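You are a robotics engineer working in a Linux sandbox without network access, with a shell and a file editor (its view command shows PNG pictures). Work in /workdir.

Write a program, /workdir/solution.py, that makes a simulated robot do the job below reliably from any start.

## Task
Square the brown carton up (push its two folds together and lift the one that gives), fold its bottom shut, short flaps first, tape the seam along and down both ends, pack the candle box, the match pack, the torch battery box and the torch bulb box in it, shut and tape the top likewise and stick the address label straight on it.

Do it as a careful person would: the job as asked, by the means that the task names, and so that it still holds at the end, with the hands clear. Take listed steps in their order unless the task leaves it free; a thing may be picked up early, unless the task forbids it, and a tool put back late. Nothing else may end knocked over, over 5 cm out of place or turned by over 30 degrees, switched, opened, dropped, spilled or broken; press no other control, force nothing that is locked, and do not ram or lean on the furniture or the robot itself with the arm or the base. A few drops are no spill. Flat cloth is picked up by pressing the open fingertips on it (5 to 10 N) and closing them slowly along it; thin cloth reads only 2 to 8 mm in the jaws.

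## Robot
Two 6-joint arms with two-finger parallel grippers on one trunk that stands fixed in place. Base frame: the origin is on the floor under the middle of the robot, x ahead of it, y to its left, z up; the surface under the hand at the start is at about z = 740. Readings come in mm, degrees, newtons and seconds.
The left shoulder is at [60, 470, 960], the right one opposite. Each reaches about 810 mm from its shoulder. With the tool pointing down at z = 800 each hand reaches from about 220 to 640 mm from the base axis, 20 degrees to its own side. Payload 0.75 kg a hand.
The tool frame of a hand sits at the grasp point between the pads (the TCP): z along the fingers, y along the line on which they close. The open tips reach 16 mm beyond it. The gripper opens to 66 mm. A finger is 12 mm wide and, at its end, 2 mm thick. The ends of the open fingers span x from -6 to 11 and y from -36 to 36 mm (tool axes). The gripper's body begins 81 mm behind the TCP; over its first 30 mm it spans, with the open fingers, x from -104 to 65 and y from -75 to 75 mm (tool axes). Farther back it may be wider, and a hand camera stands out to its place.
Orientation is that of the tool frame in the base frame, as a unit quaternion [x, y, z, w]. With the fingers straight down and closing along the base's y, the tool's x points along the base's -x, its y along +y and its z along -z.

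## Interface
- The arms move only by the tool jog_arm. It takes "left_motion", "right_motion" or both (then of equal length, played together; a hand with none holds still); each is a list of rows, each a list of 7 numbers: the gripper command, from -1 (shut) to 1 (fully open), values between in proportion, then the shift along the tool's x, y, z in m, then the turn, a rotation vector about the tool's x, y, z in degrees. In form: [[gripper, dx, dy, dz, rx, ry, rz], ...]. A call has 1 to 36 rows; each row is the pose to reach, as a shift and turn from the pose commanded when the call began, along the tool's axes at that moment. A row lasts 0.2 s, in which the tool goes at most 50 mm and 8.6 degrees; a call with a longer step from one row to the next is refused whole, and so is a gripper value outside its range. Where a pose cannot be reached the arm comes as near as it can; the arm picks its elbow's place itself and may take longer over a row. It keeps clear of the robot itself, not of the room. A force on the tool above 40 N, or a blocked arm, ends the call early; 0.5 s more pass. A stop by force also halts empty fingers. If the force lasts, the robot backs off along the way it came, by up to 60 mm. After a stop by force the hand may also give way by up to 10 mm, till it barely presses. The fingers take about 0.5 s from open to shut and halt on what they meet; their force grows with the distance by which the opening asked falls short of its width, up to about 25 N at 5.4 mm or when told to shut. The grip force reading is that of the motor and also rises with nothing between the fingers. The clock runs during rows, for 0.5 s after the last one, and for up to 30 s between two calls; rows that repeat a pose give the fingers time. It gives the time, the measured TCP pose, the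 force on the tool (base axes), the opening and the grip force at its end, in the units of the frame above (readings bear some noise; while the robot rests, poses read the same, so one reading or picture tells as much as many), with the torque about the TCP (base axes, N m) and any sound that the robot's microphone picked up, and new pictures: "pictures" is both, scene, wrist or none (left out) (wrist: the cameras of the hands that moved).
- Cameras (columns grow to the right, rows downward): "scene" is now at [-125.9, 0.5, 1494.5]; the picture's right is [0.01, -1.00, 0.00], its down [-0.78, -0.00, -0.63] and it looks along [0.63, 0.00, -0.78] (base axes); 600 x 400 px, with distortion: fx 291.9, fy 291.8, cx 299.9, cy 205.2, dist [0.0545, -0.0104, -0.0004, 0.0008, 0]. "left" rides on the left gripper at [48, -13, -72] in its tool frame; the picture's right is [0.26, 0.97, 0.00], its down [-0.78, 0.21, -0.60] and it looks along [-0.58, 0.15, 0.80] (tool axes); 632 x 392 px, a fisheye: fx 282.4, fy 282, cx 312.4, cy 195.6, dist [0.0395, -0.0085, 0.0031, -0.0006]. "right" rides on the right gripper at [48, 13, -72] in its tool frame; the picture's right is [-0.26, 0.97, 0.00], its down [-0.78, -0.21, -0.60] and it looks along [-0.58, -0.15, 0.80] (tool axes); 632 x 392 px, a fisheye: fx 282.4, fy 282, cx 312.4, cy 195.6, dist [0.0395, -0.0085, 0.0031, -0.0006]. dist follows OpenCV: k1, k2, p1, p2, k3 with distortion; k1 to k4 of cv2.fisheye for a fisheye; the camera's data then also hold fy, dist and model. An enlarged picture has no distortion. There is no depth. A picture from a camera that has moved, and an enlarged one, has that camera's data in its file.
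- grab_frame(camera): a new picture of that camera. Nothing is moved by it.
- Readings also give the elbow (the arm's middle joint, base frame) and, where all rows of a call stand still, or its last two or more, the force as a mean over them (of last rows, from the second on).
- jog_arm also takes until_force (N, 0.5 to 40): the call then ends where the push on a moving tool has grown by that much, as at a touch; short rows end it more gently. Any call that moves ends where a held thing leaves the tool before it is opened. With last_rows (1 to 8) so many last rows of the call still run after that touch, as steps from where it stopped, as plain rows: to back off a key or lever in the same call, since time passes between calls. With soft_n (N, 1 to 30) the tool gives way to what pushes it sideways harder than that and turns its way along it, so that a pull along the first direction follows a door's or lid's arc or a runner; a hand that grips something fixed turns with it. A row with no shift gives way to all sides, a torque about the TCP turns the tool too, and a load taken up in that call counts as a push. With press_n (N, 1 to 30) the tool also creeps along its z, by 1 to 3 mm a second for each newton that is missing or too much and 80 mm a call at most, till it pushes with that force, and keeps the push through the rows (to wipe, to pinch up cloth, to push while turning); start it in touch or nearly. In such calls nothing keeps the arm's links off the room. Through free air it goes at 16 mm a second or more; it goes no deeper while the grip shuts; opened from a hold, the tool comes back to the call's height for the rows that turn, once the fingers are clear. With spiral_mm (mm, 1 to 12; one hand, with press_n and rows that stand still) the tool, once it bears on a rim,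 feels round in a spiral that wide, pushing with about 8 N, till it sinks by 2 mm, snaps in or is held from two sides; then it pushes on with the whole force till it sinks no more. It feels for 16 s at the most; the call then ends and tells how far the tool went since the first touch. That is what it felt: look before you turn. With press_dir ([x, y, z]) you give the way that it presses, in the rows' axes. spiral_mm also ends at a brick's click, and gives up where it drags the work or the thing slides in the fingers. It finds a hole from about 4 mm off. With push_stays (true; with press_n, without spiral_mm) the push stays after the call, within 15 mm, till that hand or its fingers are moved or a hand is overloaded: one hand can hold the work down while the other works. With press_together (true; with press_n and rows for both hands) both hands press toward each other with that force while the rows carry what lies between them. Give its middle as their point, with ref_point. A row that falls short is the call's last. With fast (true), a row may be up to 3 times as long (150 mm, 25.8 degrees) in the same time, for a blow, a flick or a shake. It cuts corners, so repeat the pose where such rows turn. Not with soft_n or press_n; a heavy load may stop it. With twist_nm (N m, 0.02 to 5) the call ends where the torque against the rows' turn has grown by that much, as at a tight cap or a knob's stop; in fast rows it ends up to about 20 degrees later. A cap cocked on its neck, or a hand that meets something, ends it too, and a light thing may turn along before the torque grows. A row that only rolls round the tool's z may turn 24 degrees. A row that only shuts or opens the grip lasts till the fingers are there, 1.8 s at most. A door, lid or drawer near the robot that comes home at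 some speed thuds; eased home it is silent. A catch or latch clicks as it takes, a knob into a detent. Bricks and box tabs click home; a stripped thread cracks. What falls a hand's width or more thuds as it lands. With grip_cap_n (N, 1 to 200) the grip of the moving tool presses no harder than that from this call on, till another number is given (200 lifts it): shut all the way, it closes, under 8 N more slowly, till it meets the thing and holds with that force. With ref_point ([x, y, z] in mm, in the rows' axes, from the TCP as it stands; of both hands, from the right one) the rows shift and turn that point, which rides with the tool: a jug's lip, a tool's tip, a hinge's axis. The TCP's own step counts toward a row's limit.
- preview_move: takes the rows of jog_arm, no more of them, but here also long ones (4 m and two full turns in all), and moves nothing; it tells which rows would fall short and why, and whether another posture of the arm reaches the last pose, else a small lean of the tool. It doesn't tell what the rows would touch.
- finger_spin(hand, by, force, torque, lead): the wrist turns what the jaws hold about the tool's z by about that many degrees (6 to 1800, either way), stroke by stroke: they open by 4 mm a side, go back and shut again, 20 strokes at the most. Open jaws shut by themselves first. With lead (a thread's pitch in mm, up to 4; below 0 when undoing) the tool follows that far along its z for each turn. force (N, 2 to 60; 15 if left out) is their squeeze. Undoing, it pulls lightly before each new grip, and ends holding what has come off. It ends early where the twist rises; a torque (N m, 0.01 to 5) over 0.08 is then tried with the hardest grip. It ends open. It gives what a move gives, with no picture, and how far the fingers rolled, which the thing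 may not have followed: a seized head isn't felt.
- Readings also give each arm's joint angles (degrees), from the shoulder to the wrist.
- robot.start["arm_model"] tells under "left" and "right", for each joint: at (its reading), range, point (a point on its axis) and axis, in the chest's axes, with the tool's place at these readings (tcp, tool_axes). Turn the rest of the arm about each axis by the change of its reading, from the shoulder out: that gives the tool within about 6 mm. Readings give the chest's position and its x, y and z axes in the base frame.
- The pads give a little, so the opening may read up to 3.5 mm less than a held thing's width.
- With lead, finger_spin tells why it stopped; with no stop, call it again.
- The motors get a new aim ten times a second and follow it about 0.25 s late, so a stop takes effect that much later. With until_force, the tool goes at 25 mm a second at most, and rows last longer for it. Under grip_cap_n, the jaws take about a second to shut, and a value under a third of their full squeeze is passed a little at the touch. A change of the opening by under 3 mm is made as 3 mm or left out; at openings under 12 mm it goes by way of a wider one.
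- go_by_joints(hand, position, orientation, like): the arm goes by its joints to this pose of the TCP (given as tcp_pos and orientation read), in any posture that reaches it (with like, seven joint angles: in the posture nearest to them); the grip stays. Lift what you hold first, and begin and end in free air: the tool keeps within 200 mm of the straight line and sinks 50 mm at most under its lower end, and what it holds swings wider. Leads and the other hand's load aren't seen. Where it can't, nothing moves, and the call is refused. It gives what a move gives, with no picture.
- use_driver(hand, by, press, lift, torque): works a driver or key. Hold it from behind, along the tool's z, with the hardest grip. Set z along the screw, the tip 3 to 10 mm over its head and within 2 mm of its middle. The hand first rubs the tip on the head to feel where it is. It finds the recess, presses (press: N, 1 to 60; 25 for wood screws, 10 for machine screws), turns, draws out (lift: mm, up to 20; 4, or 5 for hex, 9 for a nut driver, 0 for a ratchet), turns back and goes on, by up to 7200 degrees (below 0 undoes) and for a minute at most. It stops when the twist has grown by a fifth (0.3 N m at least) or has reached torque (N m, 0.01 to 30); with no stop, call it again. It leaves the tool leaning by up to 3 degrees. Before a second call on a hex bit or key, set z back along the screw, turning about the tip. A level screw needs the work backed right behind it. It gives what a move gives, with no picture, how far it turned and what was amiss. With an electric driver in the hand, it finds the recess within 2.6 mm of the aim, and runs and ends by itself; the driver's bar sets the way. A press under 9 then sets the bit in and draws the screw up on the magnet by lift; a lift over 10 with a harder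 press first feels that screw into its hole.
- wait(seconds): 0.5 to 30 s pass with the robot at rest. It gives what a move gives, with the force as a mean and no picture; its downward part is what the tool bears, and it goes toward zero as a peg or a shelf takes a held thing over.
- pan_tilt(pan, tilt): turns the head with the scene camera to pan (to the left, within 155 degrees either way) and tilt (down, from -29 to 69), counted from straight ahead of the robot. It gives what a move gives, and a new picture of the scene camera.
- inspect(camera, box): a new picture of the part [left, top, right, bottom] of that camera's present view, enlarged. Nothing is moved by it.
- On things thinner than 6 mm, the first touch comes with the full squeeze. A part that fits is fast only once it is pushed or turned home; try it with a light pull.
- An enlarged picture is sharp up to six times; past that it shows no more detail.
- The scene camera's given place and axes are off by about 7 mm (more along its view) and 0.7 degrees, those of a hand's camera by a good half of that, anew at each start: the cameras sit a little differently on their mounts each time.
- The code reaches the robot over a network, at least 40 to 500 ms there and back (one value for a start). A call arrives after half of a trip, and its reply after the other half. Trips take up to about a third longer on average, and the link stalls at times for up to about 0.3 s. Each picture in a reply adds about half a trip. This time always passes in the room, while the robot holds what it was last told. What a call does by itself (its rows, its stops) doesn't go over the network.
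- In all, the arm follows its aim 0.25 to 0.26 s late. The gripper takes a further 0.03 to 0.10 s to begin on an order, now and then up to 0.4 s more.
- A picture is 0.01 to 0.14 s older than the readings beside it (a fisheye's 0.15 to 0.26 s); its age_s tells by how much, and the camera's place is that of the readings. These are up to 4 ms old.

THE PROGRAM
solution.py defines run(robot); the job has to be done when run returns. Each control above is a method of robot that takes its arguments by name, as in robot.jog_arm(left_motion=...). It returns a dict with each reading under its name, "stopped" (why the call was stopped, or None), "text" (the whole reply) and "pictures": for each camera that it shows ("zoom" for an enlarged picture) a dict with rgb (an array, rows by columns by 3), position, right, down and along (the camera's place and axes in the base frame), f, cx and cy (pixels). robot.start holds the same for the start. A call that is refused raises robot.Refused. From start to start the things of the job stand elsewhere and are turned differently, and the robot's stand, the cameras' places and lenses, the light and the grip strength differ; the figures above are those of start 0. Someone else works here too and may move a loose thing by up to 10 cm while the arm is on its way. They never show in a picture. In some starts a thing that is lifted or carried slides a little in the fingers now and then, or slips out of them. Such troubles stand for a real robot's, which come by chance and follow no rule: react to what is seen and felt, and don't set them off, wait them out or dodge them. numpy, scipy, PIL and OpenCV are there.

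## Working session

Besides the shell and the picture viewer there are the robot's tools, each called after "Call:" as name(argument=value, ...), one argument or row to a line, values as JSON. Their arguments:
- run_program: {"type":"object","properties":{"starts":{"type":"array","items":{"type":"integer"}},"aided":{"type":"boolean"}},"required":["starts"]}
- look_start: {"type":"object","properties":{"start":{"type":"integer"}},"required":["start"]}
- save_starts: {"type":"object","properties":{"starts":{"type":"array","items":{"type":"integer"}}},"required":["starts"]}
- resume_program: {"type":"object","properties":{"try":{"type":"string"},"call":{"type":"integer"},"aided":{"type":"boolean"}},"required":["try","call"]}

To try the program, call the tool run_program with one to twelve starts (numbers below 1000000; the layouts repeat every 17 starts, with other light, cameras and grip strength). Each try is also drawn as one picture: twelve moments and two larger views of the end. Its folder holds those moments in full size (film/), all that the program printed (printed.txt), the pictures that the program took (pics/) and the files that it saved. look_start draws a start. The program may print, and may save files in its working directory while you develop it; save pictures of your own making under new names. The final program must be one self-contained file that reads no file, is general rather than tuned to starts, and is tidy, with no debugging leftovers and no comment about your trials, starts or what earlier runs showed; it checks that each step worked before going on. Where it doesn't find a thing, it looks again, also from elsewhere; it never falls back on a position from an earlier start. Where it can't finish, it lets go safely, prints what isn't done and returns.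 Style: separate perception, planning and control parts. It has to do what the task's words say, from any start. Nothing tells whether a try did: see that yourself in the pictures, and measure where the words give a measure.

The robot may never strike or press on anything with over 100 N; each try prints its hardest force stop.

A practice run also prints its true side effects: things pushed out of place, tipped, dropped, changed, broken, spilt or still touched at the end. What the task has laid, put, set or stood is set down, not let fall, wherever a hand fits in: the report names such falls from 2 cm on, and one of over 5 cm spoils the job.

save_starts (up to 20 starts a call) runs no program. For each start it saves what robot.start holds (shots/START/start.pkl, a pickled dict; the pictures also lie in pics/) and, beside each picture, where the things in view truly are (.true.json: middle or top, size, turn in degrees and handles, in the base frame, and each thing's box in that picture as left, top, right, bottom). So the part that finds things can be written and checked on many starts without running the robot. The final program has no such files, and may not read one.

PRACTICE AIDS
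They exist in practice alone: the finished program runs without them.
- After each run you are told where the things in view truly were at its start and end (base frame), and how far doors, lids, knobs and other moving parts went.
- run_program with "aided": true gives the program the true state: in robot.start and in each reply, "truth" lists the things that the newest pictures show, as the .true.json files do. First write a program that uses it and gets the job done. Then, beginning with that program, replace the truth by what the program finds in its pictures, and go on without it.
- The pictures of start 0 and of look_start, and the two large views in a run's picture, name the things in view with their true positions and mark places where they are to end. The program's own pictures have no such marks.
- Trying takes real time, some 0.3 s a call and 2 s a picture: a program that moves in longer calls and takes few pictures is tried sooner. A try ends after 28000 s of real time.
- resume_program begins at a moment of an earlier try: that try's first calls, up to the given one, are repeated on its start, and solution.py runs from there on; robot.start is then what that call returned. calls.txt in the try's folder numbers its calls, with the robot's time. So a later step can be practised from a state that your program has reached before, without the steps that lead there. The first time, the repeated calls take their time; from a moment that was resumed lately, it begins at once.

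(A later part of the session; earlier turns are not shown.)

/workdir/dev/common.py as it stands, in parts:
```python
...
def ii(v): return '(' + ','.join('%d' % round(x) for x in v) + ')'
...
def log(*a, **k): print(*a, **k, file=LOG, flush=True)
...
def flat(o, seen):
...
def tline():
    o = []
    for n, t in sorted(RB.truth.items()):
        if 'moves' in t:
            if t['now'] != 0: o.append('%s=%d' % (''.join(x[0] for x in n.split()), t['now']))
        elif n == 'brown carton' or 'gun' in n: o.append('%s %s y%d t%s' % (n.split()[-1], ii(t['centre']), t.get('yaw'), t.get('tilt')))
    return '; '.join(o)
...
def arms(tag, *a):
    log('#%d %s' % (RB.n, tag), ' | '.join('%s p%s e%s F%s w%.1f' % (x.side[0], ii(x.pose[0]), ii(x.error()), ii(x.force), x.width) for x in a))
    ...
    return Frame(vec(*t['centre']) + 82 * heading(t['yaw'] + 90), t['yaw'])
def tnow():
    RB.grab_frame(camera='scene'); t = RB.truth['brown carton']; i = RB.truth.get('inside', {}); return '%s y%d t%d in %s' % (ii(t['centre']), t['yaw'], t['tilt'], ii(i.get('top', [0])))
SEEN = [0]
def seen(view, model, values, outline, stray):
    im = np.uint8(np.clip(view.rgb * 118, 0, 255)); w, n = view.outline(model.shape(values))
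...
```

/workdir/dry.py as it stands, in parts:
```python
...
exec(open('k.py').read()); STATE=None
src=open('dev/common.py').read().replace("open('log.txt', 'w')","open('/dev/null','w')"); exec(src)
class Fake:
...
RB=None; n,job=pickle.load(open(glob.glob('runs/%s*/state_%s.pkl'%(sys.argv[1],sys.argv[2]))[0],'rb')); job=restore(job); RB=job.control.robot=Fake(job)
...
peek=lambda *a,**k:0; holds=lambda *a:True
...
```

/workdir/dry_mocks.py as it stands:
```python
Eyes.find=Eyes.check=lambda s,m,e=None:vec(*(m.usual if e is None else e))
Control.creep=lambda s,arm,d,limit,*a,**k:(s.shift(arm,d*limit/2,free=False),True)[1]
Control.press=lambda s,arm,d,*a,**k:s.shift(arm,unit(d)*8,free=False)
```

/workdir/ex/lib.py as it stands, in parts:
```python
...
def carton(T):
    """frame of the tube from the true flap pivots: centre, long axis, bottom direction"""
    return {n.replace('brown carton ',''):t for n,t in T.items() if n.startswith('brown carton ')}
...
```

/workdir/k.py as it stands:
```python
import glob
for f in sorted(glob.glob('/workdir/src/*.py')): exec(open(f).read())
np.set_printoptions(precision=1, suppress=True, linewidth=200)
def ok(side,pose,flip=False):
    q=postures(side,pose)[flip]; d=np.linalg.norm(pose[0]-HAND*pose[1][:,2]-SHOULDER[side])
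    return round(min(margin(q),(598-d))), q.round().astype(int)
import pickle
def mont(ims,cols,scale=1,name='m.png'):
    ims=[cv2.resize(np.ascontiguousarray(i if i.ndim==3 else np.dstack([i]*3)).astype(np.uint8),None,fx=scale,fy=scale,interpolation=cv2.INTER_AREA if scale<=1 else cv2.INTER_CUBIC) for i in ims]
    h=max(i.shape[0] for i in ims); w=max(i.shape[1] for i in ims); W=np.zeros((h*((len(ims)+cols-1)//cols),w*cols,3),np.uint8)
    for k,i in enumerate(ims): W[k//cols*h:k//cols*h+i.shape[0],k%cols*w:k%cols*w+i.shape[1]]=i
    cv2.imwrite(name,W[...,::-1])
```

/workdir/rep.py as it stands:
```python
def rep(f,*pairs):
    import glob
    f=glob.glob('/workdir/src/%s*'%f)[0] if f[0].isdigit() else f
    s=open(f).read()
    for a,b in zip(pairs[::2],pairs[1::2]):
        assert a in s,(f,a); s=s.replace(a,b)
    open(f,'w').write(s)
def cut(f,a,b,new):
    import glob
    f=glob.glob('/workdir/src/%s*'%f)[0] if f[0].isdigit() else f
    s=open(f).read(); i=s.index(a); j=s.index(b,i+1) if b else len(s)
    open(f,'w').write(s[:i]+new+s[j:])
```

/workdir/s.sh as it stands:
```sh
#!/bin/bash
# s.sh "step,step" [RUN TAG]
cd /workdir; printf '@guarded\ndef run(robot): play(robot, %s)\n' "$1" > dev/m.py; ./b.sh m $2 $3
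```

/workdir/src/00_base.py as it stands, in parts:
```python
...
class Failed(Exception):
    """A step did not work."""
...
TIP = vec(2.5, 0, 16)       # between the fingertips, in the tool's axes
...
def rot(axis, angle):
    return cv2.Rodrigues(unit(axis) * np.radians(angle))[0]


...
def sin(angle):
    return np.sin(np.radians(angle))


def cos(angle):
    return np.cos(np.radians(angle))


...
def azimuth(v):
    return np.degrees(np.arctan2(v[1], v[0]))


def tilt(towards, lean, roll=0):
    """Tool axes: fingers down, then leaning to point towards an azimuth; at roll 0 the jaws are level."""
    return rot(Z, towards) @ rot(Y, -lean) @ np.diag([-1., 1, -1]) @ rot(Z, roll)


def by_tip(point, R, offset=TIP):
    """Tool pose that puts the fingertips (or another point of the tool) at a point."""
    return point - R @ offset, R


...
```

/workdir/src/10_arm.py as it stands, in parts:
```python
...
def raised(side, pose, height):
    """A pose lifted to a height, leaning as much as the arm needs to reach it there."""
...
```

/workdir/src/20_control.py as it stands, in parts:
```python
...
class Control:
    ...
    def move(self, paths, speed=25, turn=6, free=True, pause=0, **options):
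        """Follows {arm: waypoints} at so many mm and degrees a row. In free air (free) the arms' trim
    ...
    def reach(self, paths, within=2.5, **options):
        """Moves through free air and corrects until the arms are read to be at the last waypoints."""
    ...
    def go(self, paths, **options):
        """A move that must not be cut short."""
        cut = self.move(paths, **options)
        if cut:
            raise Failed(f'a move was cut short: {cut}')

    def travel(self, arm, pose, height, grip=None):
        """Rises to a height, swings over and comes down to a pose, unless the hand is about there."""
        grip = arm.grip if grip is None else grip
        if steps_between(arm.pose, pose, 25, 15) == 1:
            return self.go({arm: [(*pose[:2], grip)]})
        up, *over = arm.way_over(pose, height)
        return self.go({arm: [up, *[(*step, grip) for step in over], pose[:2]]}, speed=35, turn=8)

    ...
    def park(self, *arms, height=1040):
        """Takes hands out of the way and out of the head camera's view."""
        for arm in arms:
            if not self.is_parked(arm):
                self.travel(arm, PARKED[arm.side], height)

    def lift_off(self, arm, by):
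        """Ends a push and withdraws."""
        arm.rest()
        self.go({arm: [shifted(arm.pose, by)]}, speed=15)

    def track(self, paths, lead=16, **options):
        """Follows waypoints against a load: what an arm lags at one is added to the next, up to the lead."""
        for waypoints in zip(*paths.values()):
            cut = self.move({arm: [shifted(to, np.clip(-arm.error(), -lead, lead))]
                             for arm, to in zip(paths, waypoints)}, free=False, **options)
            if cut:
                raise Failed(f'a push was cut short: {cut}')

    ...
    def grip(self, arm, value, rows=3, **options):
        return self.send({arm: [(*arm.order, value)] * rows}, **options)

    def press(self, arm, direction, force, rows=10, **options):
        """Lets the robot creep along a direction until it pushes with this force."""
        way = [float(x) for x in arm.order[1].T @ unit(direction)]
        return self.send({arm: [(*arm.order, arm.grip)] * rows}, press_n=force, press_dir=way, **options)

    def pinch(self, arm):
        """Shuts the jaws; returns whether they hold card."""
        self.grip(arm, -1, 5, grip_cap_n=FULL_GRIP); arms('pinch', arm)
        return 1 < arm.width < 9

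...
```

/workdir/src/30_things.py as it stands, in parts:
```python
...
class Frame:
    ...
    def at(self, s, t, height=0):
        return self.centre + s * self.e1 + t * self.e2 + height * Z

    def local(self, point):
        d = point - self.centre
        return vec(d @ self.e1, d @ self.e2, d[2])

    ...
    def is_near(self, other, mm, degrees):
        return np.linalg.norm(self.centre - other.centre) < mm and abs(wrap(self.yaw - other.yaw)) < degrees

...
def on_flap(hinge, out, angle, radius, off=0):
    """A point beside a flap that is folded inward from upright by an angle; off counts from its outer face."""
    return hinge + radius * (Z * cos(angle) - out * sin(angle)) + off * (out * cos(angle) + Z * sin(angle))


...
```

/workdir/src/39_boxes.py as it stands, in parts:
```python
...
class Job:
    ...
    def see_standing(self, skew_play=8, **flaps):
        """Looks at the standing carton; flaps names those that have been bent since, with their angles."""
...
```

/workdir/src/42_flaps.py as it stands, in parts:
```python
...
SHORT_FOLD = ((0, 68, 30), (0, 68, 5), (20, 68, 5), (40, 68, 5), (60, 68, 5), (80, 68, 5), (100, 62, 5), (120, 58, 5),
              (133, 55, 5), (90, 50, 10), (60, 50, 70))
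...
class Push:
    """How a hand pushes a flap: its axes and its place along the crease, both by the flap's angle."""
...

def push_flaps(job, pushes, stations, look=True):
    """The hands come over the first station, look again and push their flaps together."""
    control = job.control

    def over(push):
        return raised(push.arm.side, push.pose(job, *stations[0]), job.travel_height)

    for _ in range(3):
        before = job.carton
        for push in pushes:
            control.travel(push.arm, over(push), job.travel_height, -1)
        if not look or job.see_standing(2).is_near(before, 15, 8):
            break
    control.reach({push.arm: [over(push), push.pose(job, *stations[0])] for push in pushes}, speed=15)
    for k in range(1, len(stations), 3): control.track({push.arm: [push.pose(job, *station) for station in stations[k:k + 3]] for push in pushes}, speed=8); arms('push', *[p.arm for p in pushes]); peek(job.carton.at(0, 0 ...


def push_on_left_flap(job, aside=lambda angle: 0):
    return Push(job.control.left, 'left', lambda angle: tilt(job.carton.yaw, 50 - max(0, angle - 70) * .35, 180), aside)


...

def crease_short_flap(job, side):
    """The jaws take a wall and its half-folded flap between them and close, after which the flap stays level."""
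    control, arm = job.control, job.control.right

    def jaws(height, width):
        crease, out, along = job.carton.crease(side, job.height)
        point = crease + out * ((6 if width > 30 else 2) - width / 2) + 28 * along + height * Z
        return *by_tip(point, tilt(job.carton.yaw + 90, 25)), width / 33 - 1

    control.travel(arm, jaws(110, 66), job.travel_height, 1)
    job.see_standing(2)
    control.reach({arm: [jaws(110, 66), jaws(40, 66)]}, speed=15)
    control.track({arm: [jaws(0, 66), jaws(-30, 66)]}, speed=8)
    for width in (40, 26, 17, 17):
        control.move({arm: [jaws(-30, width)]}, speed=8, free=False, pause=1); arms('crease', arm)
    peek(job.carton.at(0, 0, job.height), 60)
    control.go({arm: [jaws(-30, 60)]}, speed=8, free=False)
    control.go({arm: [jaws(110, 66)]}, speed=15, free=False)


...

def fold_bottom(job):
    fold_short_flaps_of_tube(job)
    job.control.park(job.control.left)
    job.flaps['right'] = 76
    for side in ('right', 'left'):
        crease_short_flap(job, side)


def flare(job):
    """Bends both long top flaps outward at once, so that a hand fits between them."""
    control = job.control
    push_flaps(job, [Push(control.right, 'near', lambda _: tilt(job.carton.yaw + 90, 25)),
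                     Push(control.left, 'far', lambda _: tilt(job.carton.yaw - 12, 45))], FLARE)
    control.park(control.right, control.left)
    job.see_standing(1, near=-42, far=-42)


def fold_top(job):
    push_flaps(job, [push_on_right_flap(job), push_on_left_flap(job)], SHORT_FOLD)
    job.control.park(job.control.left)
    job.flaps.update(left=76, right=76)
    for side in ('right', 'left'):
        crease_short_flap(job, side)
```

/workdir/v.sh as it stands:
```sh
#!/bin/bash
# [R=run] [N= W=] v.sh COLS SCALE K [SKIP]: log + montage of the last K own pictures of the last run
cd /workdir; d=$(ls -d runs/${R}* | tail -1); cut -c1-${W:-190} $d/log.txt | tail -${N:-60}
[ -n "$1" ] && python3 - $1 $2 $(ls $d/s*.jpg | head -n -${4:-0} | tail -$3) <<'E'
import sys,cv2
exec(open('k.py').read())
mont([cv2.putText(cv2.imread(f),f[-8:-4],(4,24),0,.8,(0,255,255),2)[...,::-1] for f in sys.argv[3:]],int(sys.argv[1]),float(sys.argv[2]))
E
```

Call:
resume_program(
  try="080_start7",
  call=146,
  aided=true,
)

```text
start 7: the program ran to its end; ended at 474 s after 76 calls; force stops 0; side effects: none; picture: runs/082_start7/film.png
truly, at the start (base frame, mm): brown carton middle [330.0, -265.0, 742.0], turned -90.0 degrees; candle box middle [289.0, 45.0, 758.0], turned -2.0 degrees; brown carton inside top [285.0, -265.0, 823.0], turned -90.0 degrees; match pack middle [525.0, -58.0, 755.0], turned 92.0 degrees; torch battery box middle [397.0, 58.0, 755.0], turned -83.0 degrees; torch bulb box middle [463.0, 220.0, 757.0], turned -5.0 degrees; address label middle [541.0, 89.0, 815.0], turned -95.0 degrees; brown carton left wall middle [330.0, -230.0, 748.0], turned to 2.0 degrees (shut 90.0, open 0.0); brown carton left top flap middle [417.0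, -231.0, 748.0], turned to 0.0 degrees (shut 90.0, open 0.0); brown carton left bottom flap middle [243.0, -230.0, 748.0], turned to 0.0 degrees (shut 90.0, open 0.0); brown carton front top flap middle [421.0, -266.0, 742.0], turned to 0.0 degrees (shut 90.0, open 0.0); brown carton front bottom flap middle [238.0, -265.0, 742.0], turned to 0.0 degrees (shut 90.0, open 0.0); label feeder middle [566.0, 87.0, 777.0], turned -95.0 degrees; brown carton back wall middle [328.0, -425.0, 751.0], turned to 178.0 degrees (shut 90.0, open 0.0); brown carton back top flap middle [420.0, -426.0, 751.0], turned to 0.0 degrees (shut 90.0, open 0.0); brown carton back bottom flap middle [237.0, -425.0, 751.0], turned to 0.0 degrees (shut 90.0, open 0.0)
truly, at the end (base frame, mm): brown carton middle [338.0, -259.0, 871.0], turned 3.0 degrees; candle box middle [299.0, 341.0, 758.0], turned 92.0 degrees; match pack middle [435.0, 321.0, 755.0], turned -81.0 degrees; torch battery box middle [397.0, 58.0, 755.0], turned -83.0 degrees; torch bulb box middle [463.0, 220.0, 757.0], turned -5.0 degrees; address label middle [541.0, 89.0, 815.0], turned -95.0 degrees; brown carton front bottom flap middle [338.0, -259.0, 963.0], turned to -0.6 degrees (shut 90.0, open 0.0); red tape gun middle [442.0, -627.0, 769.0], turned -6.0 degrees; brown carton left bottom flap middle [259.0, -192.0, 959.0], turned to 4.4 degrees (shut 90.0, open 0.0); brown carton front top flap middle [338.0, -258.0, 780.0], turned to 0.7 degrees (shut 90.0, open 0.0); brown carton left wall middle [256.0, -190.0, 871.0], turned to 61.5 degrees (shut 90.0, open 0.0); brown carton right bottom flap middle [488.0, -178.0, 959.0], turned to 1.2 degrees (shut 90.0, open 0.0); brown carton right wall middle [489.0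, -178.0, 871.0], turned to 61.5 degrees (shut 90.0, open 0.0); brown carton back bottom flap middle [406.0, -109.0, 963.0], turned to -1.4 degrees (shut 90.0, open 0.0); brown carton left top flap middle [256.0, -190.0, 784.0], turned to 0.0 degrees (shut 90.0, open 0.0); brown carton back wall middle [406.0, -110.0, 871.0], turned to 118.5 degrees (shut 90.0, open 0.0)
truly, parts that move: brown carton left wall turns from 90 (shut) to 0 (open) degrees: 2 at the start, 2 to 125.7 on the way, 61.5 at the end; brown carton left top flap turns from 90 (shut) to 0 (open) degrees: 0 at the start, 0 to 0 on the way, 0 at the end; brown carton left bottom flap turns from 90 (shut) to 0 (open) degrees: 0 at the start, 0 to 16.2 on the way, 4.4 at the end; brown carton front top flap turns from 90 (shut) to 0 (open) degrees: 0 at the start, 0 to 0.7 on the way, 0.7 at the end; brown carton front bottom flap turns from 90 (shut) to 0 (open) degrees: 0 at the start, -1.6 to 0.1 on the way, -0.6 at the end; brown carton back wall turns from 90 (shut) to 0 (open) degrees: 178 at the start, 54.3 to 178 on the way, 118.5 at the end; brown carton back top flap turns from 90 (shut) to 0 (open) degrees: 0 at the start, 0 to 1 on the way, 1 at the end; brown carton back bottom flap turns from 90 (shut) to 0 (open) degrees: 0 at the start, -5.4 to 0.1 on the way, -1.4 at the end
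```

```bash
cd /workdir && N=70 ./v.sh 4 .5 16
```

```text
   #148 see carton (363,-250,-92,84,0) q0.85 0.00 | bw=96; carton (363,-249,742) y-91 t0; lw=83; rw=83
#152 pinch r p(269,-254,909) e(5,1,6) F(-1,0,15) w5.2
#153 stood r p(412,-137,972) e(2,-6,0) F(-8,-8,-3) w2.6
   #156 see carton (363,-197,-44,6,-3,-2,-1,-2) q0.90 0.04 | bbf=-1; btf=0; bw=96; carton (300,-249,871) y-44 t90; fbf=0; lw=83; rw=83
== stand_up @156
#159 pinch r p(476,-192,986) e(2,-1,4) F(19,7,3) w2.6
#166 push l p(328,-105,982) e(-16,-8,2) F(-9,15,1) w0.0
   #167 [] bbf=-1; btf=0; bw=76; carton (347,-291,871) y-46 t90; fbf=0; lbf=15; lw=103; rw=103
#170 push l p(318,-152,926) e(-10,-7,5) F(-8,18,2) w0.0
   #171 [] bbf=0; btf=0; bw=54; carton (403,-309,872) y-46 t90; fbf=0; lbf=4; lw=125; rw=125
#174 push l p(302,-144,937) e(-7,-4,2) F(4,-19,0) w0.0
   #175 [] bbf=0; btf=0; bw=62; carton (378,-299,872) y-45 t90; fbf=0; lbf=4; lw=117; rw=117
#176 push l p(307,-89,1011) e(2,-1,2) F(4,-15,1) w0.0
   #177 [] bbf=0; btf=0; bw=82; carton (330,-274,871) y-45 t90; fbf=0; lbf=4; lw=97; rw=97
   #178 see carton (380,-211,-45,-7,76,-2,-1,-2) q0.74 0.00 | bbf=0; btf=0; bw=82; carton (330,-274,871) y-45 t90; fbf=0; lbf=4; lw=97; rw=97
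#190 push r p(436,-274,990) e(1,-3,2) F(13,1,2) w0.0
   #191 [] bbf=0; bw=123; carton (319,-243,871) y-13 t90; fbf=-1; lbf=4; lw=56; rbf=3; rw=56
#194 push r p(416,-255,936) e(-1,0,11) F(4,0,20) w0.0
   #195 [] bbf=0; bw=135; carton (297,-246,872) y0 t89; fbf=-1; lbf=4; lw=44; rbf=2; rw=44
#198 push r p(426,-266,944) e(-2,-2,1) F(1,0,-6) w0.0
   #199 [] bbf=-1; btf=1; bw=124; carton (326,-254,871) y4 t90; fbf=0; lbf=4; lw=55; rbf=1; rw=55
#200 push r p(461,-290,1018) e(-2,1,0) F(-12,-2,-3) w0.0
   #201 [] bbf=-1; btf=1; bw=118; carton (338,-259,871) y3 t90; fbf=0; lbf=4; lw=61; rbf=1; rw=61
   #206 see carton (358,-234,-46,-8,76,76,-1,-14) q0.16 0.12 | bbf=-1; bw=118; carton (338,-259,871) y3 t90; fbf=0; ftf=0; lbf=4; lw=61; rbf=1; rtf=0; rw=61
   #208 see carton (385,-200,-108,-9,76,76,-10,-5) q0.38 0.09 | bbf=-1; bw=118; carton (338,-259,871) y3 t90; fbf=0; ftf=0; lbf=4; lw=61; rbf=1; rtf=0; rw=61
   #212 see carton (385,-201,-108,-9,76,76,-8,-5) q0.36 0.10 | bbf=-1; carton (338,-259,871) y3 t90; fbf=0; ftf=0; lbf=4; lw=61; gun (442,-627,769) y-6 t0; rbf=1; rw=61
   #216 see carton (377,-199,-105,-8,76,76,-10,-8) q0.34 0.09 | bbf=-1; bw=118; carton (338,-259,871) y3 t90; fbf=0; ftf=0; lbf=4; lw=61; gun (442,-627,769) y-6 t0; rbf=1; rw=61
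   #221 see carton (434,-224,-95,-6,76,76,-1,16) q0.37 0.13 | bbf=-1; bw=118; carton (338,-259,871) y3 t90; fbf=0; ftf=0; lbf=4; lw=61; gun (442,-627,769) y-6 t0; rbf=1; rw=61
         ~~~~^^^^^^^^^^^^^^^^^^^^^^^^^^^^^^^^^^^^^^^^^^^^^^^^
  File "solution.py", line 1776, in play
    for step in steps: step(job); mark(step.__name__, job)
                       ~~~~^^^^^
  File "solution.py", line 1555, in fold_bottom
    crease_short_flap(job, side)
    ~~~~~~~~~~~~~~~~~^^^^^^^^^^^
  File "solution.py", line 1519, in crease_short_flap
    job.see_standing(2)
    ~~~~~~~~~~~~~~~~^^^
  File "solution.py", line 1091, in see_standing
    values = self.eyes.find(model, (*carton.centre[:2], carton.yaw, carton.skew, *self.flaps.values()))
  File "solution.py", line 895, in find
    raise Failed(f'the {model.name} was not found')
<run_path>.Failed: the carton was not found
```

```bash
cd /workdir; python3 - <<'E'
from rep import *
cut('42','def push_on_left_flap','def crease_short_flap','''def lock_tube(job):
    """A push on a flap would shear the open tube flat. Bent inward in the jaws, the first flap holds it square."""
    control, arm = job.control, job.control.right

    def hand(angle, radius=51):
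        crease, out, along = job.carton.crease('right', job.height)
        return by_tip(on_flap(crease, out, angle, radius) - Z * angle / 15, rot(along, -1.1 * angle) @ tilt(azimuth(along), 0))

    for _ in range(4):
        before = job.carton
        control.travel(arm, hand(0, 115), job.travel_height, .3)
        if job.see_standing().is_near(before, 15, 8):
            control.reach({arm: [hand(0, 100)]})
            control.move({arm: [hand(0)]}, speed=10, free=False)
            if control.pinch(arm):
                break
            control.grip(arm, .3)
    else:
        raise Failed('the first short flap was missed')
    control.go({arm: [hand(angle) for angle in (10, 20, 30, 44)]}, turn=4, free=False, pause=1); arms('fork', arm); peek(job.carton.at(0, 0, job.height), 60)
    control.go({arm: [hand(30), hand(20)]}, turn=6, free=False)
    control.grip(arm, .3)
    control.go({arm: [hand(20, 115)]})
    job.flaps['right'] = 20


def fold_short_flaps(job):
    """Both hands push the short flaps in at once, so that the carton stays where it is."""
    control = job.control
    push_flaps(job, [Push(control.right, 'right', lambda angle: tilt(job.carton.yaw + 180, 30 - max(0, angle - 70) * .2)),
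                     Push(control.left, 'left', lambda angle: tilt(job.carton.yaw, 50 - max(0, angle - 70) * .35, 180))],
               SHORT_FOLD)
    control.park(control.left)
    job.flaps.update(left=76, right=76)
    for side in ('right', 'left'):
        crease_short_flap(job, side)


''')
cut('42','def fold_bottom','def flare','')
cut('42','\n\ndef fold_top',None,'')
rep('42',', look=True','','not look or job.see_standing(2)','job.see_standing(4)')
E
python3 dry.py 082 stand_up lock_tube,fold_short_flaps | cut -c1-250;  ./s.sh "lock_tube, fold_short_flaps, close_long_flaps" 082 stand_up
```

```text
lock_tube None 8
fold_short_flaps None 44082_start7 156
```

Call:
resume_program(
  try="082_start7",
  call=156,
  aided=true,
)

```text
start 7: the program ran to its end; ended at 504 s after 73 calls; force stops 1, the hardest at 40 N; side effects: gp carton front bottom is still touched; gp carton back bottom is still touched; picture: runs/083_start7/film.png
truly, at the start (base frame, mm): brown carton middle [330.0, -265.0, 742.0], turned -90.0 degrees; candle box middle [289.0, 45.0, 758.0], turned -2.0 degrees; brown carton inside top [285.0, -265.0, 823.0], turned -90.0 degrees; match pack middle [525.0, -58.0, 755.0], turned 92.0 degrees; torch battery box middle [397.0, 58.0, 755.0], turned -83.0 degrees; torch bulb box middle [463.0, 220.0, 757.0], turned -5.0 degrees; address label middle [541.0, 89.0, 815.0], turned -95.0 degrees; brown carton left wall middle [330.0, -230.0, 748.0], turned to 2.0 degrees (shut 90.0, open 0.0); brown carton left top flap middle [417.0, -231.0, 748.0], turned to 0.0 degrees (shut 90.0, open 0.0); brown carton left bottom flap middle [243.0, -230.0, 748.0], turned to 0.0 degrees (shut 90.0, open 0.0); brown carton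 front top flap middle [421.0, -266.0, 742.0], turned to 0.0 degrees (shut 90.0, open 0.0); brown carton front bottom flap middle [238.0, -265.0, 742.0], turned to 0.0 degrees (shut 90.0, open 0.0); label feeder middle [566.0, 87.0, 777.0], turned -95.0 degrees; brown carton back wall middle [328.0, -425.0, 751.0], turned to 178.0 degrees (shut 90.0, open 0.0); brown carton back top flap middle [420.0, -426.0, 751.0], turned to 0.0 degrees (shut 90.0, open 0.0); brown carton back bottom flap middle [237.0, -425.0, 751.0], turned to 0.0 degrees (shut 90.0, open 0.0)
truly, at the end (base frame, mm): brown carton middle [348.0, -251.0, 871.0], turned -40.0 degrees; candle box middle [299.0, 341.0, 758.0], turned 92.0 degrees; brown carton inside top [401.0, -188.0, 914.0], turned -40.0 degrees; match pack middle [435.0, 321.0, 755.0], turned -81.0 degrees; torch battery box middle [397.0, 58.0, 755.0], turned -83.0 degrees; torch bulb box middle [463.0, 220.0, 757.0], turned -5.0 degrees; address label middle [541.0, 89.0, 815.0], turned -95.0 degrees; brown carton front bottom flap middle [369.0, -226.0, 947.0], turned to 50.8 degrees (shut 90.0, open 0.0); brown carton left bottom flap middle [341.0, -135.0, 916.0], turned to 90.9 degrees (shut 90.0, open 0.0); brown carton back bottom flap middle [424.0, -151.0, 930.0], turned to 75.0 degrees (shut 90.0, open 0.0); brown carton left wall middle [309.0, -111.0, 869.0], turned to 92.1 degrees (shut 90.0, open 0.0); brown carton right bottom flap middle [456.0, -236.0, 917.0], turned to 89.2 degrees (shut 90.0, open 0.0); brown carton back wall middle [448.0, -122.0, 868.0], turned to 87.9 degrees (shut 90.0, open 0.0); brown carton right wall middle [487.0, -262.0, 869.0], turned to 92.1 degrees (shut 90.0, open 0.0); brown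 carton front top flap middle [343.0, -256.0, 780.0], turned to -7.6 degrees (shut 90.0, open 0.0); brown carton left top flap middle [308.0, -112.0, 782.0], turned to -0.2 degrees (shut 90.0, open 0.0)
truly, parts that move: brown carton left wall turns from 90 (shut) to 0 (open) degrees: 2 at the start, 2 to 92.3 on the way, 92.1 at the end; brown carton left top flap turns from 90 (shut) to 0 (open) degrees: 0 at the start, -0.2 to 0 on the way, -0.2 at the end; brown carton left bottom flap turns from 90 (shut) to 0 (open) degrees: 0 at the start, 0 to 156.6 on the way, 90.9 at the end; brown carton front top flap turns from 90 (shut) to 0 (open) degrees: 0 at the start, -8.5 to 1.4 on the way, -7.6 at the end; brown carton front bottom flap turns from 90 (shut) to 0 (open) degrees: 0 at the start, -4.2 to 50.8 on the way, 50.8 at the end; brown carton back wall turns from 90 (shut) to 0 (open) degrees: 178 at the start, 87.7 to 178 on the way, 87.9 at the end; brown carton back top flap turns from 90 (shut) to 0 (open) degrees: 0 at the start, 0 to 3.9 on the way, 3.9 at the end; brown carton back bottom flap turns from 90 (shut) to 0 (open) degrees: 0 at the start, -6.4 to 75 on the way, 75 at the end
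```

```bash
cd /workdir && N=70 ./v.sh 4 .5 16
```

```text
   #158 see carton (363,-197,-44,6,-4,-2,-1,-2) q0.90 0.04 | bbf=-1; btf=0; bw=96; carton (300,-249,871) y-44 t90; fbf=0; lw=83; rw=83
#162 pinch r p(449,-276,983) e(0,1,-2) F(3,2,6) w2.6
#163 fork r p(418,-240,964) e(-1,1,2) F(-1,0,5) w3.1
   #164 [] bbf=-2; btf=0; bw=95; carton (300,-248,871) y-44 t90; fbf=0; lw=84; rbf=43; rw=84
== lock_tube @167
   #171 see carton (364,-198,-44,6,-4,19,-1,-3) q0.75 0.04 | bbf=-1; bw=96; carton (301,-249,871) y-44 t90; fbf=0; lw=83; rbf=20; rw=83
#175 push r p(432,-264,989) e(9,-14,4) F(17,-1,2) w0.0 | l p(287,-142,985) e(-14,-6,4) F(-7,16,1) w0.0
   #176 [] bbf=-4; bw=98; carton (310,-275,871) y-37 t90; fbf=-1; lbf=22; lw=81; rbf=42; rw=81
#179 push r p(409,-232,928) e(10,-12,9) F(4,-5,12) w0.0 | l p(318,-157,944) e(-5,-7,32) F(-10,18,15) w0.0
   #180 [] bbf=3; bw=92; carton (322,-269,871) y-37 t90; fbf=-1; lbf=79; lw=87; rbf=101; rw=87
#183 push r p(419,-248,942) e(-2,0,2) F(-2,0,-4) w0.0 | l p(296,-142,931) e(-2,-3,9) F(5,-17,0) w0.0
   #184 [] bbf=1; bw=92; carton (313,-265,871) y-40 t90; fbf=-1; lbf=97; lw=87; rbf=86; rw=87
#185 push r p(448,-278,1020) e(0,0,4) F(-7,-1,-1) w0.0 | l p(275,-112,1006) e(-2,-2,2) F(4,-16,-1) w0.0
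   #186 [] bbf=1; bw=92; carton (311,-263,871) y-40 t90; fbf=-1; lbf=67; lw=87; rbf=76; rw=87
   #190 see carton (365,-203,-40,3,76,76,-2,-1) q0.94 0.02 | bbf=1; btf=2; bw=92; carton (311,-263,871) y-40 t90; fbf=-1; lbf=67; lw=87; rbf=76; rw=87
#195 crease r p(457,-250,905) e(-3,3,1) F(-9,-3,0) w41.0
  !#196 stopped in row 2 (right hand): the held thing left the tool; the commanded pose is now the measured one []
#196 crease r p(460,-253,905) e(0,0,0) F(-2,-1,2) w26.4
#197 crease r p(463,-257,905) e(-3,1,1) F(-8,-3,1) w17.7
  !#198 stopped in row 1 (right hand): the held thing left the tool; the commanded pose is now the measured one []
#198 crease r p(465,-258,905) e(0,0,0) F(2,0,0) w17.8
   #199 [] bbf=1; btf=1; bw=93; carton (310,-266,872) y-39 t90; fbf=-1; ftf=0; lbf=67; rbf=156; rw=86
   #203 see carton (364,-206,-39,3,76,76,-2,-1) q0.78 0.01 | bbf=1; btf=1; bw=92; carton (310,-266,871) y-39 t90; fbf=-1; lbf=67; lw=87; rbf=121; rw=87
#208 crease r p(302,-127,904) e(3,-3,0) F(-4,-8,1) w39.4
  !#209 stopped in row 2 (right hand): the held thing left the tool; the commanded pose is now the measured one []
#209 crease r p(300,-126,904) e(0,0,0) F(1,2,2) w26.8
#210 crease r p(291,-120,904) e(-3,0,0) F(-4,-8,0) w17.9
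#211 crease r p(290,-120,904) e(-3,0,0) F(-4,-8,0) w17.9
   #212 [] bbf=1; btf=0; bw=92; carton (307,-267,872) y-39 t90; fbf=-1; ftf=0; lbf=156; lw=87; rbf=89
== fold_short_flaps @214
   #217 see carton (357,-205,-39,2,76,76,-2,-1) q0.93 0.03 | bbf=1; btf=0; bw=92; carton (305,-266,871) y-38 t90; fbf=-1; ftf=0; lbf=92; lw=87; rbf=89; rw=87
#222 push r p(283,-234,1000) e(0,-2,0) F(-2,-4,7) w0.0 | l p(377,-124,1000) e(20,11,7) F(-4,18,0) w0.0
   #223 [] bbf=18; btf=1; bw=92; carton (310,-262,871) y-40 t90; fbf=15; lbf=92; lw=87; rbf=89; rw=87
#226 push r p(319,-223,965) e(-3,9,9) F(-3,2,14) w0.0 | l p(335,-159,958) e(5,-2,12) F(3,-6,8) w0.0
   #227 [] bbf=72; bw=87; carton (333,-257,871) y-41 t90; fbf=47; ftf=-3; lbf=90; lw=92; rbf=89; rw=92
  !#229 stopped in row 3 (right hand): the force on the tool passed its limit at 40 N (the readings are from after the []
n push_flaps
    for k in range(1, len(stations), 3): control.track({push.arm: [push.pose(job, *station) for station in stations[k:k + 3]] for push in pushes}, speed=8); arms('push', *[p.arm for p in pus
                                         ~~~~~~~~~~~~~^^^^^^^^^^^^^^^^^^^^^^^^^^^^^^^^^^^^^^^^^^^^^^^^^^^^^^^^^^^^^^^^^^^^^^^^^^^^^^^^^^^^^^^^^^^^^^^^^^^^^
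  File "solution.py", line 351, in track
    raise Failed(f'a push was cut short: {cut}')
<run_path>.Failed: a push was cut short: stopped in row 3 (right hand): the force on the tool passed its limit at 40 N (the readings are from after the stop); the commanded pose is now the m
```

View /workdir/m.png

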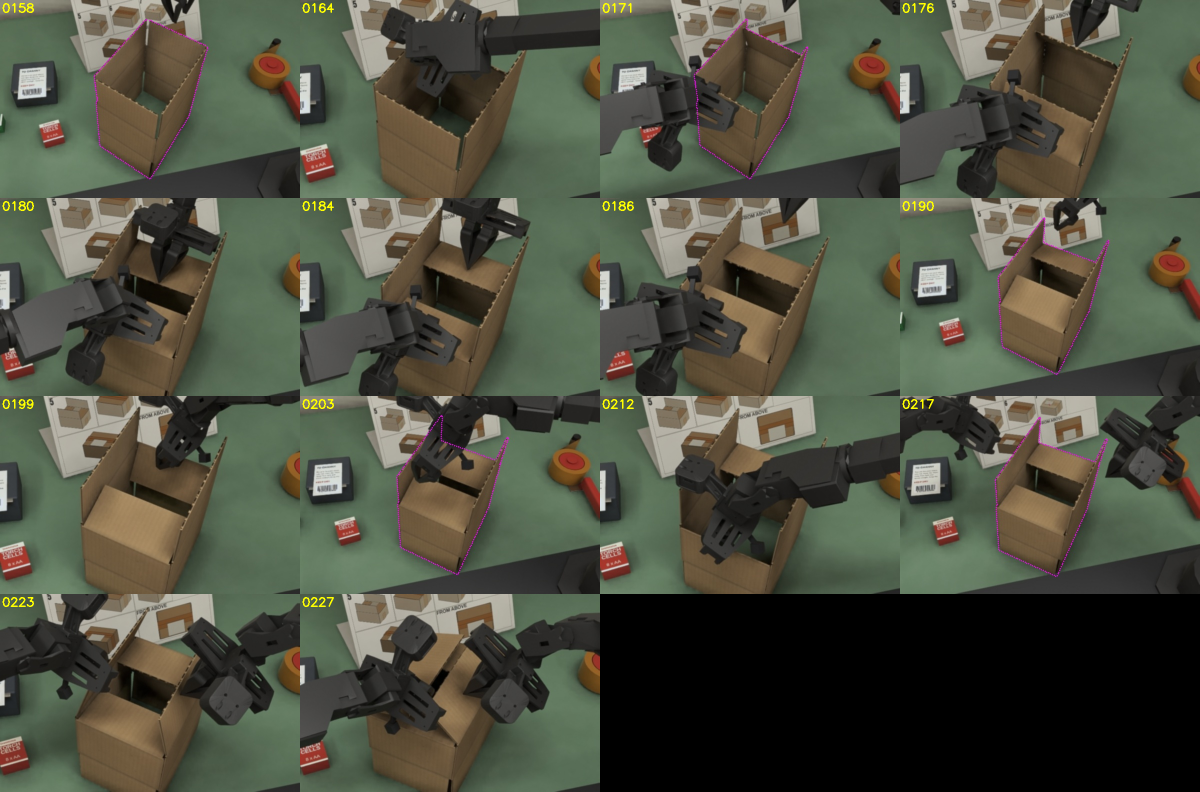

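```bash
cd /workdir
cat > src/42_flaps.py <<'E'


# ------------------------------------------------------------- steps: flaps

CREASE_MOMENT = 230     # N mm with which a flap resists being folded

# Stations of the fingertips as they push a flap: its angle, how far up it and how far off its outer face.
SHORT_FOLD = (20, 68, 5), (40, 66, 5), (60, 62, 5), (80, 56, 5), (100, 50, 5), (120, 48, 5), (85, 48, 10), (50, 50, 60)
LONG_FOLD = (10, 68, 6), (25, 66, 6), (40, 62, 6), (55, 58, 6), (70, 55, 6), (88, 52, 6)
BACKING = 4, 28, 5
FLARE = ((0, 58, -25), (0, 58, -7), (-20, 58, -7), (-40, 58, -7), (-55, 58, -7), (-70, 58, -7), (-82, 58, -7),
         (-50, 58, -15), (-30, 100, -25), (-20, 150, -25))


class Push:
    """How a hand pushes a flap: its axes and its place along the crease, both by the flap's angle."""

    def __init__(self, job, arm, side, axes, aside=lambda angle: 0):
        self.job, self.arm, self.side, self.axes, self.aside = job, arm, side, axes, aside

    def pose(self, angle, radius, off):
        crease, out, along = self.job.carton.crease(self.side, self.job.height)
        return by_tip(on_flap(crease + self.aside(angle) * along, out, angle, radius, off), self.axes(angle))

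    def force(self, angle, radius, off):
        """What the fingertips exert at a station."""
        out = self.job.carton.crease(self.side, 0)[1]
        bent = np.clip((angle - self.job.flaps[self.side]) / 20, -1, 1) * (abs(off) < 8)
        return -(out * cos(angle) + Z * sin(angle)) * bent * CREASE_MOMENT / radius


def come_to_flaps(job, stations):
    """The hands come over their stations, {push: station}, look again and go down to them."""
    control = job.control

    def over(push):
        return raised(push.arm.side, push.pose(*stations[push]), job.travel_height)

    for _ in range(3):
        before = job.carton
        for push in stations:
            control.travel(push.arm, over(push), job.travel_height, -1)
        if job.see_standing(4).is_near(before, 15, 8):
            break
    control.reach({push.arm: [over(push), push.pose(*station)] for push, station in stations.items()}, speed=15)


def push_flaps(job, pushes, stations, backing=None):
    """Takes hands through stations; another one may back the carton from the opposite side meanwhile."""
    for station in stations:
        poses = {push.arm: [push.pose(*station)] for push in pushes}
        for push in pushes:
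            push.arm.push = push.force(*station), TIP
        if backing:
            poses[backing.arm] = [backing.pose(*BACKING)]
            backing.arm.push = pushes[0].force(*station) * (-.7, -.7, 0), TIP
        job.control.track(poses, speed=8); log('  ', station, [(ii(job.carton.local(a.pose[0]) - job.carton.local(p[0][0])), round(a.force[2])) for a, p in poses.items()], tnow())


def bring_upright(job, first, second):
    """Both hands come to the outer faces of two opposite flaps and push them upright if they are flared."""
    come_to_flaps(job, {push: (min(job.flaps[push.side], 10), 68, 30) for push in (first, second)})
    flared = min(job.flaps[first.side], job.flaps[second.side])
    push_flaps(job, [first, second], [(angle, 68, 6) for angle in (-54, -36, -18, 0) if flared < min(angle + 9, -15)])
    job.control.go({second.arm: [second.pose(0, BACKING[1], 6)]}, speed=10, free=False)


def lock_tube(job):
    """A push on a flap would shear the open tube flat. Bent inward in the jaws, the first flap holds it square."""
    control, arm = job.control, job.control.right

    def hand(angle, radius=51):
        crease, out, along = job.carton.crease('right', job.height)
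        return by_tip(on_flap(crease, out, angle, radius) - Z * angle / 15, rot(along, -1.1 * angle) @ tilt(azimuth(along), 0))

    for _ in range(4):
        before = job.carton
        control.travel(arm, hand(0, 115), job.travel_height, .3)
        if job.see_standing().is_near(before, 15, 8):
            control.reach({arm: [hand(0, 100)]})
            control.move({arm: [hand(0)]}, speed=10, free=False)
            if control.pinch(arm):
                break
            control.grip(arm, .3)
    else:
        raise Failed('the first short flap was missed')
    control.go({arm: [hand(angle) for angle in (10, 20, 30, 44)]}, turn=4, free=False, pause=1)
    control.go({arm: [hand(30), hand(20)]}, turn=6, free=False)
    control.grip(arm, .3)
    control.go({arm: [hand(20, 115)]})
    job.flaps['right'] = 20


def straddling(job, side, height, width):
    crease, out, along = job.carton.crease(side, job.height)
    point = crease + out * ((6 if width > 30 else 2) - width / 2) + 28 * along + height * Z
    return *by_tip(point, tilt(job.carton.yaw + 90, 25)), width / 33 - 1


def crease_short_flap(job, side):
    """The right jaws take a wall and its half-folded flap between them and close, after which the flap stays level."""
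    control, arm = job.control, job.control.right
    control.travel(arm, straddling(job, side, 110, 66), job.travel_height, 1)
    job.see_standing(4, **{side: 70})
    control.reach({arm: [straddling(job, side, height, 66) for height in (110, 45)]}, speed=15)
    control.track({arm: [straddling(job, side, height, 66) for height in (0, -30)]}, speed=8)
    for width in (40, 26, 19):
        control.move({arm: [straddling(job, side, -30, width)]}, speed=8, free=False, pause=1)
    arms('crease', arm); peek(job.carton.at(0, 0, job.height), 60)
    job.flaps[side] = 88


def leave_short_flap(job, side):
    arm = job.control.right
    job.control.move({arm: [straddling(job, side, -30, 60)]}, free=False, pause=2)
    job.control.go({arm: [straddling(job, side, 110, 66)]}, speed=15, free=False)


def fold_short_flaps(job):
    """One hand folds a flap while the other keeps the carton from sliding."""
    control, yaw = job.control, job.carton.yaw
    first = Push(job, control.right, 'right', lambda angle: tilt(yaw + 180, 42))
    second = Push(job, control.left, 'left', lambda angle: tilt(yaw, 46, 180))
    bring_upright(job, first, second)
    push_flaps(job, [first], SHORT_FOLD, backing=second)
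    control.go({second.arm: [second.pose(0, 68, 40)]})
    crease_short_flap(job, 'right')
    control.reach({second.arm: [second.pose(0, 68, 20)]})
    push_flaps(job, [second], SHORT_FOLD)
    control.park(second.arm)
    leave_short_flap(job, 'right')
    crease_short_flap(job, 'left')
    leave_short_flap(job, 'left')


def close_long_flaps(job):
    """The hands fold the long flaps down in turn; then the left fingers spread over the seam and hold both."""
    control, left, right, yaw = job.control, job.control.left, job.control.right, job.carton.yaw
    first = Push(job, right, 'near', lambda angle: tilt(yaw + 90, np.interp(angle, (-40, 25), (10, 35)), -90),
                 lambda angle: np.interp(angle, (40, 85), (-30, 15)))
    second = Push(job, left, 'far', lambda _: tilt(yaw - 20, 52), lambda _: -35)
    bring_upright(job, first, second)
    push_flaps(job, [first], LONG_FOLD, backing=second)
    control.press(right, -Z, 12, 8, push_stays=True)
    control.go({left: [second.pose(0, 68, 40)]})
    job.see_standing(2, near=90, far=min(0, job.flaps['far'] / 2))
    push_flaps(job, [second], [(-10, 68, 6), *LONG_FOLD])
    control.press(left, -Z, 5, 6); arms('pressed', left, right); log(job.carton.local(left.point()), job.carton.local(right.point()))
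    carton, R = job.see_standing(2, far=90), second.axes(90)
    across = R[:, 1] * np.sign(R[:, 1] @ carton.e2)
    middle = left.point() - across * carton.local(left.point())[1] / (across @ carton.e2)
    left.push = -4 * Z, TIP
    control.go({left: [(*by_tip(middle, rot(np.cross(across, Z), -8) @ R), .5)]}, speed=5, free=False, pause=3)
    control.go({left: [by_tip(middle, R)]}, free=False)
    control.press(left, -Z, 12, 8, push_stays=True); arms('hold', left); log(job.carton.local(left.point()))
    control.lift_off(right, Z * 80 - carton.e2 * 20)
    control.park(right)
    job.see_standing(2)


def flare(job):
    """Bends both long top flaps outward at once, so that a hand fits between them."""
    control, yaw = job.control, job.carton.yaw
    pushes = [Push(job, control.right, 'near', lambda _: tilt(yaw + 90, 25)),
              Push(job, control.left, 'far', lambda _: tilt(yaw - 12, 45))]
    come_to_flaps(job, dict.fromkeys(pushes, FLARE[0]))
    push_flaps(job, pushes, FLARE[1:])
    control.park(control.right, control.left)
    job.see_standing(1, near=-42, far=-42)
E
python3 - <<'E'
from rep import *
rep('20','lead=16','lead=12')
open('dev/common.py','a').write('''
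def tnow():
    RB.grab_frame(camera='scene'); return ' '.join(x for x in tline().split('; ') if not x.startswith(('gun', 'bw', 'rw')) and x.split('=')[-1] not in ('0', '1', '-1'))
''')
E
echo "tnow=lambda:0" >> dry_mocks.py
python3 dry.py 083 lock_tube fold_short_flaps,close_long_flaps | cut -c1-250;  ./s.sh "fold_short_flaps, close_long_flaps" 083 lock_tube
```

```text
fold_short_flaps None 44
   close_long_flaps:153 {'hands': 41}
   close_long_flaps:154 {'hands': 40}
   close_long_flaps:155><lambda>:3>shift:206 {'hands': 42}
   close_long_flaps:156>lift_off:195 {'hands': 44}
   close_long_flaps:157>park:190>travel:180 {('right', 'inner'): (184, array([  8, -33, 128,   9,  56, -55]))}
close_long_flaps None 69083_start7 167
```

Call:
resume_program(
  try="083_start7",
  call=167,
  aided=true,
)

```text
start 7: the program ran to its end; ended at 489 s after 62 calls; force stops 1, the hardest at 48 N; side effects: gp carton left bottom is still touched; picture: runs/084_start7/film.png
truly, at the start (base frame, mm): brown carton middle [330.0, -265.0, 742.0], turned -90.0 degrees; candle box middle [289.0, 45.0, 758.0], turned -2.0 degrees; brown carton inside top [285.0, -265.0, 823.0], turned -90.0 degrees; match pack middle [525.0, -58.0, 755.0], turned 92.0 degrees; torch battery box middle [397.0, 58.0, 755.0], turned -83.0 degrees; torch bulb box middle [463.0, 220.0, 757.0], turned -5.0 degrees; address label middle [541.0, 89.0, 815.0], turned -95.0 degrees; brown carton left wall middle [330.0, -230.0, 748.0], turned to 2.0 degrees (shut 90.0, open 0.0); brown carton left top flap middle [417.0, -231.0, 748.0], turned to 0.0 degrees (shut 90.0, open 0.0); brown carton left bottom flap middle [243.0, -230.0, 748.0], turned to 0.0 degrees (shut 90.0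, open 0.0); brown carton front top flap middle [421.0, -266.0, 742.0], turned to 0.0 degrees (shut 90.0, open 0.0); brown carton front bottom flap middle [238.0, -265.0, 742.0], turned to 0.0 degrees (shut 90.0, open 0.0); label feeder middle [566.0, 87.0, 777.0], turned -95.0 degrees; brown carton back wall middle [328.0, -425.0, 751.0], turned to 178.0 degrees (shut 90.0, open 0.0); brown carton back top flap middle [420.0, -426.0, 751.0], turned to 0.0 degrees (shut 90.0, open 0.0); brown carton back bottom flap middle [237.0, -425.0, 751.0], turned to 0.0 degrees (shut 90.0, open 0.0)
truly, at the end (base frame, mm): brown carton middle [356.0, -320.0, 874.0], turned -35.0 degrees; candle box middle [299.0, 341.0, 758.0], turned 92.0 degrees; brown carton inside top [402.0, -253.0, 918.0], turned -35.0 degrees; match pack middle [435.0, 321.0, 755.0], turned -81.0 degrees; torch battery box middle [397.0, 58.0, 755.0], turned -83.0 degrees; torch bulb box middle [463.0, 220.0, 757.0], turned -5.0 degrees; address label middle [541.0, 89.0, 815.0], turned -95.0 degrees; brown carton left bottom flap middle [308.0, -186.0, 959.0], turned to -2.2 degrees (shut 90.0, open 0.0); brown carton left wall middle [311.0, -188.0, 871.0], turned to 87.5 degrees (shut 90.0, open 0.0); brown carton back bottom flap middle [455.0, -189.0, 965.0], turned to -1.4 degrees (shut 90.0, open 0.0); brown carton back wall middle [456.0, -191.0, 874.0], turned to 92.5 degrees (shut 90.0, open 0.0); brown carton front bottom flap middle [354.0, -319.0, 965.0], turned to 0.1 degrees (shut 90.0, open 0.0); brown carton left top flap middle [312.0, -189.0, 784.0], turned to 0.0 degrees (shut 90.0, open 0.0); brown carton right bottom flap middle [472.0, -300.0, 942.0], turned to 61.1 degrees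 (shut 90.0, open 0.0); brown carton back top flap middle [457.0, -193.0, 782.0], turned to 1.8 degrees (shut 90.0, open 0.0); brown carton front top flap middle [356.0, -322.0, 782.0], turned to -2.0 degrees (shut 90.0, open 0.0)
truly, parts that move: brown carton left wall turns from 90 (shut) to 0 (open) degrees: 2 at the start, 2 to 92.4 on the way, 87.5 at the end; brown carton left top flap turns from 90 (shut) to 0 (open) degrees: 0 at the start, 0 to 0 on the way, 0 at the end; brown carton left bottom flap turns from 90 (shut) to 0 (open) degrees: 0 at the start, -2.2 to 11.8 on the way, -2.2 at the end; brown carton front top flap turns from 90 (shut) to 0 (open) degrees: 0 at the start, -3.2 to 1.4 on the way, -2 at the end; brown carton front bottom flap turns from 90 (shut) to 0 (open) degrees: 0 at the start, 0 to 0.1 on the way, 0.1 at the end; brown carton back wall turns from 90 (shut) to 0 (open) degrees: 178 at the start, 87.6 to 178 on the way, 92.5 at the end; brown carton back top flap turns from 90 (shut) to 0 (open) degrees: 0 at the start, 0 to 8.1 on the way, 1.8 at the end; brown carton back bottom flap turns from 90 (shut) to 0 (open) degrees: 0 at the start, -5.3 to 0 on the way, -1.4 at the end
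```

```bash
cd /workdir && N=80 ./v.sh 4 .5 8
```

```text
   #171 see carton (364,-198,-44,6,-4,19,-1,-3) q0.77 0.04 | bbf=-1; bw=96; carton (301,-249,871) y-44 t90; fbf=0; lw=83; rbf=20; rw=83
   (20, 68, 5) [('(-2,-1,3)', 0), ('(0,-1,1)', -1)] carton (303,-252,871) y-44 t90 lw=83 rbf=21
   (40, 66, 5) [('(-1,0,3)', 2), ('(2,1,2)', 3)] bbf=-2 carton (303,-252,871) y-44 t90 lbf=3 lw=83 rbf=38
   (60, 62, 5) [('(-1,0,2)', 12), ('(0,4,-4)', 1)] bbf=-5 carton (304,-252,871) y-44 t90 lw=84 rbf=59
   (80, 56, 5) [('(0,-1,-6)', 7), ('(-1,-2,0)', -2)] carton (310,-251,871) y-47 t90 lw=87 rbf=88
   (100, 50, 5) [('(5,-1,-1)', 7), ('(-2,-2,0)', -1)] carton (310,-251,871) y-47 t90 lw=87 rbf=106
   (120, 48, 5) [('(8,-3,-4)', 6), ('(-1,-2,-1)', 0)] carton (342,-289,871) y-46 t90 lw=87 rbf=108
   (85, 48, 10) [('(-10,4,6)', -6), ('(3,3,1)', -2)] carton (345,-288,871) y-45 t90 lw=87 rbf=59
   (50, 50, 60) [('(0,0,1)', -2), ('(-2,0,2)', -2)] carton (345,-288,871) y-45 t90 lw=87 rbf=59
   #195 see carton (404,-234,-45,2,-5,70,0,-3) q0.78 0.02 | bbf=-1; bw=92; carton (345,-288,871) y-45 t90; fbf=0; lbf=1; lw=87; rbf=59; rw=87
#202 crease r p(511,-289,936) e(12,6,33) F(-10,-3,22) w20.3
   #203 [] bbf=-1; btf=8; bw=92; carton (357,-286,874) y-44 t90; fbf=0; lbf=1; lw=87; rbf=98; rw=87
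   (20, 68, 5) [('(-2,1,2)', -4)] btf=6 carton (358,-291,878) y-44 t90 lbf=5 lw=87 rbf=100
   (40, 66, 5) [('(-5,-11,0)', 0)] carton (363,-303,886) y-44 t90 lbf=11 lw=87 rbf=105
   (60, 62, 5) [('(-10,-21,6)', 5)] carton (367,-317,892) y-43 t89 lw=87 rbf=109
   (80, 56, 5) [('(-13,-22,25)', 14)] carton (367,-317,892) y-43 t89 lw=87 rbf=109
   (100, 50, 5) [('(-19,-31,18)', 12)] carton (373,-323,880) y-38 t90 lw=92 rbf=106
   (120, 48, 5) [('(-21,-41,15)', 13)] carton (372,-322,871) y-35 t90 lw=92 rbf=106
   (85, 48, 10) [('(-17,-20,-3)', -3)] carton (375,-333,878) y-35 t90 lw=92 rbf=101
   (50, 50, 60) [('(-3,16,-8)', 0)] btf=7 carton (372,-323,871) y-35 t90 lw=92 rbf=97
   #226 see carton (402,-259,-35,-2,70,88,0,-3) q0.75 0.01 | bbf=-1; btf=1; bw=88; carton (358,-327,871) y-34 t90; fbf=0; lbf=1; lw=91; rbf=61; rw=91
  !#229 stopped in row 3 (right hand): the force on the tool passed its limit at 48 N (the readings are from after the []
e__, job)
                       ~~~~^^^^^
  File "solution.py", line 1572, in fold_short_flaps
    crease_short_flap(job, 'left')
    ~~~~~~~~~~~~~~~~~^^^^^^^^^^^^^
  File "solution.py", line 1546, in crease_short_flap
    control.track({arm: [straddling(job, side, height, 66) for height in (0, -30)]}, speed=8)
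    ~~~~~~~~~~~~~^^^^^^^^^^^^^^^^^^^^^^^^^^^^^^^^^^^^^^^^^^^^^^^^^^^^^^^^^^^^^^^^^^^^^^^^^^^^
  File "solution.py", line 351, in track
    raise Failed(f'a push was cut short: {cut}')
<run_path>.Failed: a push was cut short: stopped in row 3 (right hand): the force on the tool passed its limit at 48 N (the readings are from after the stop); the commanded pose is now the m
```

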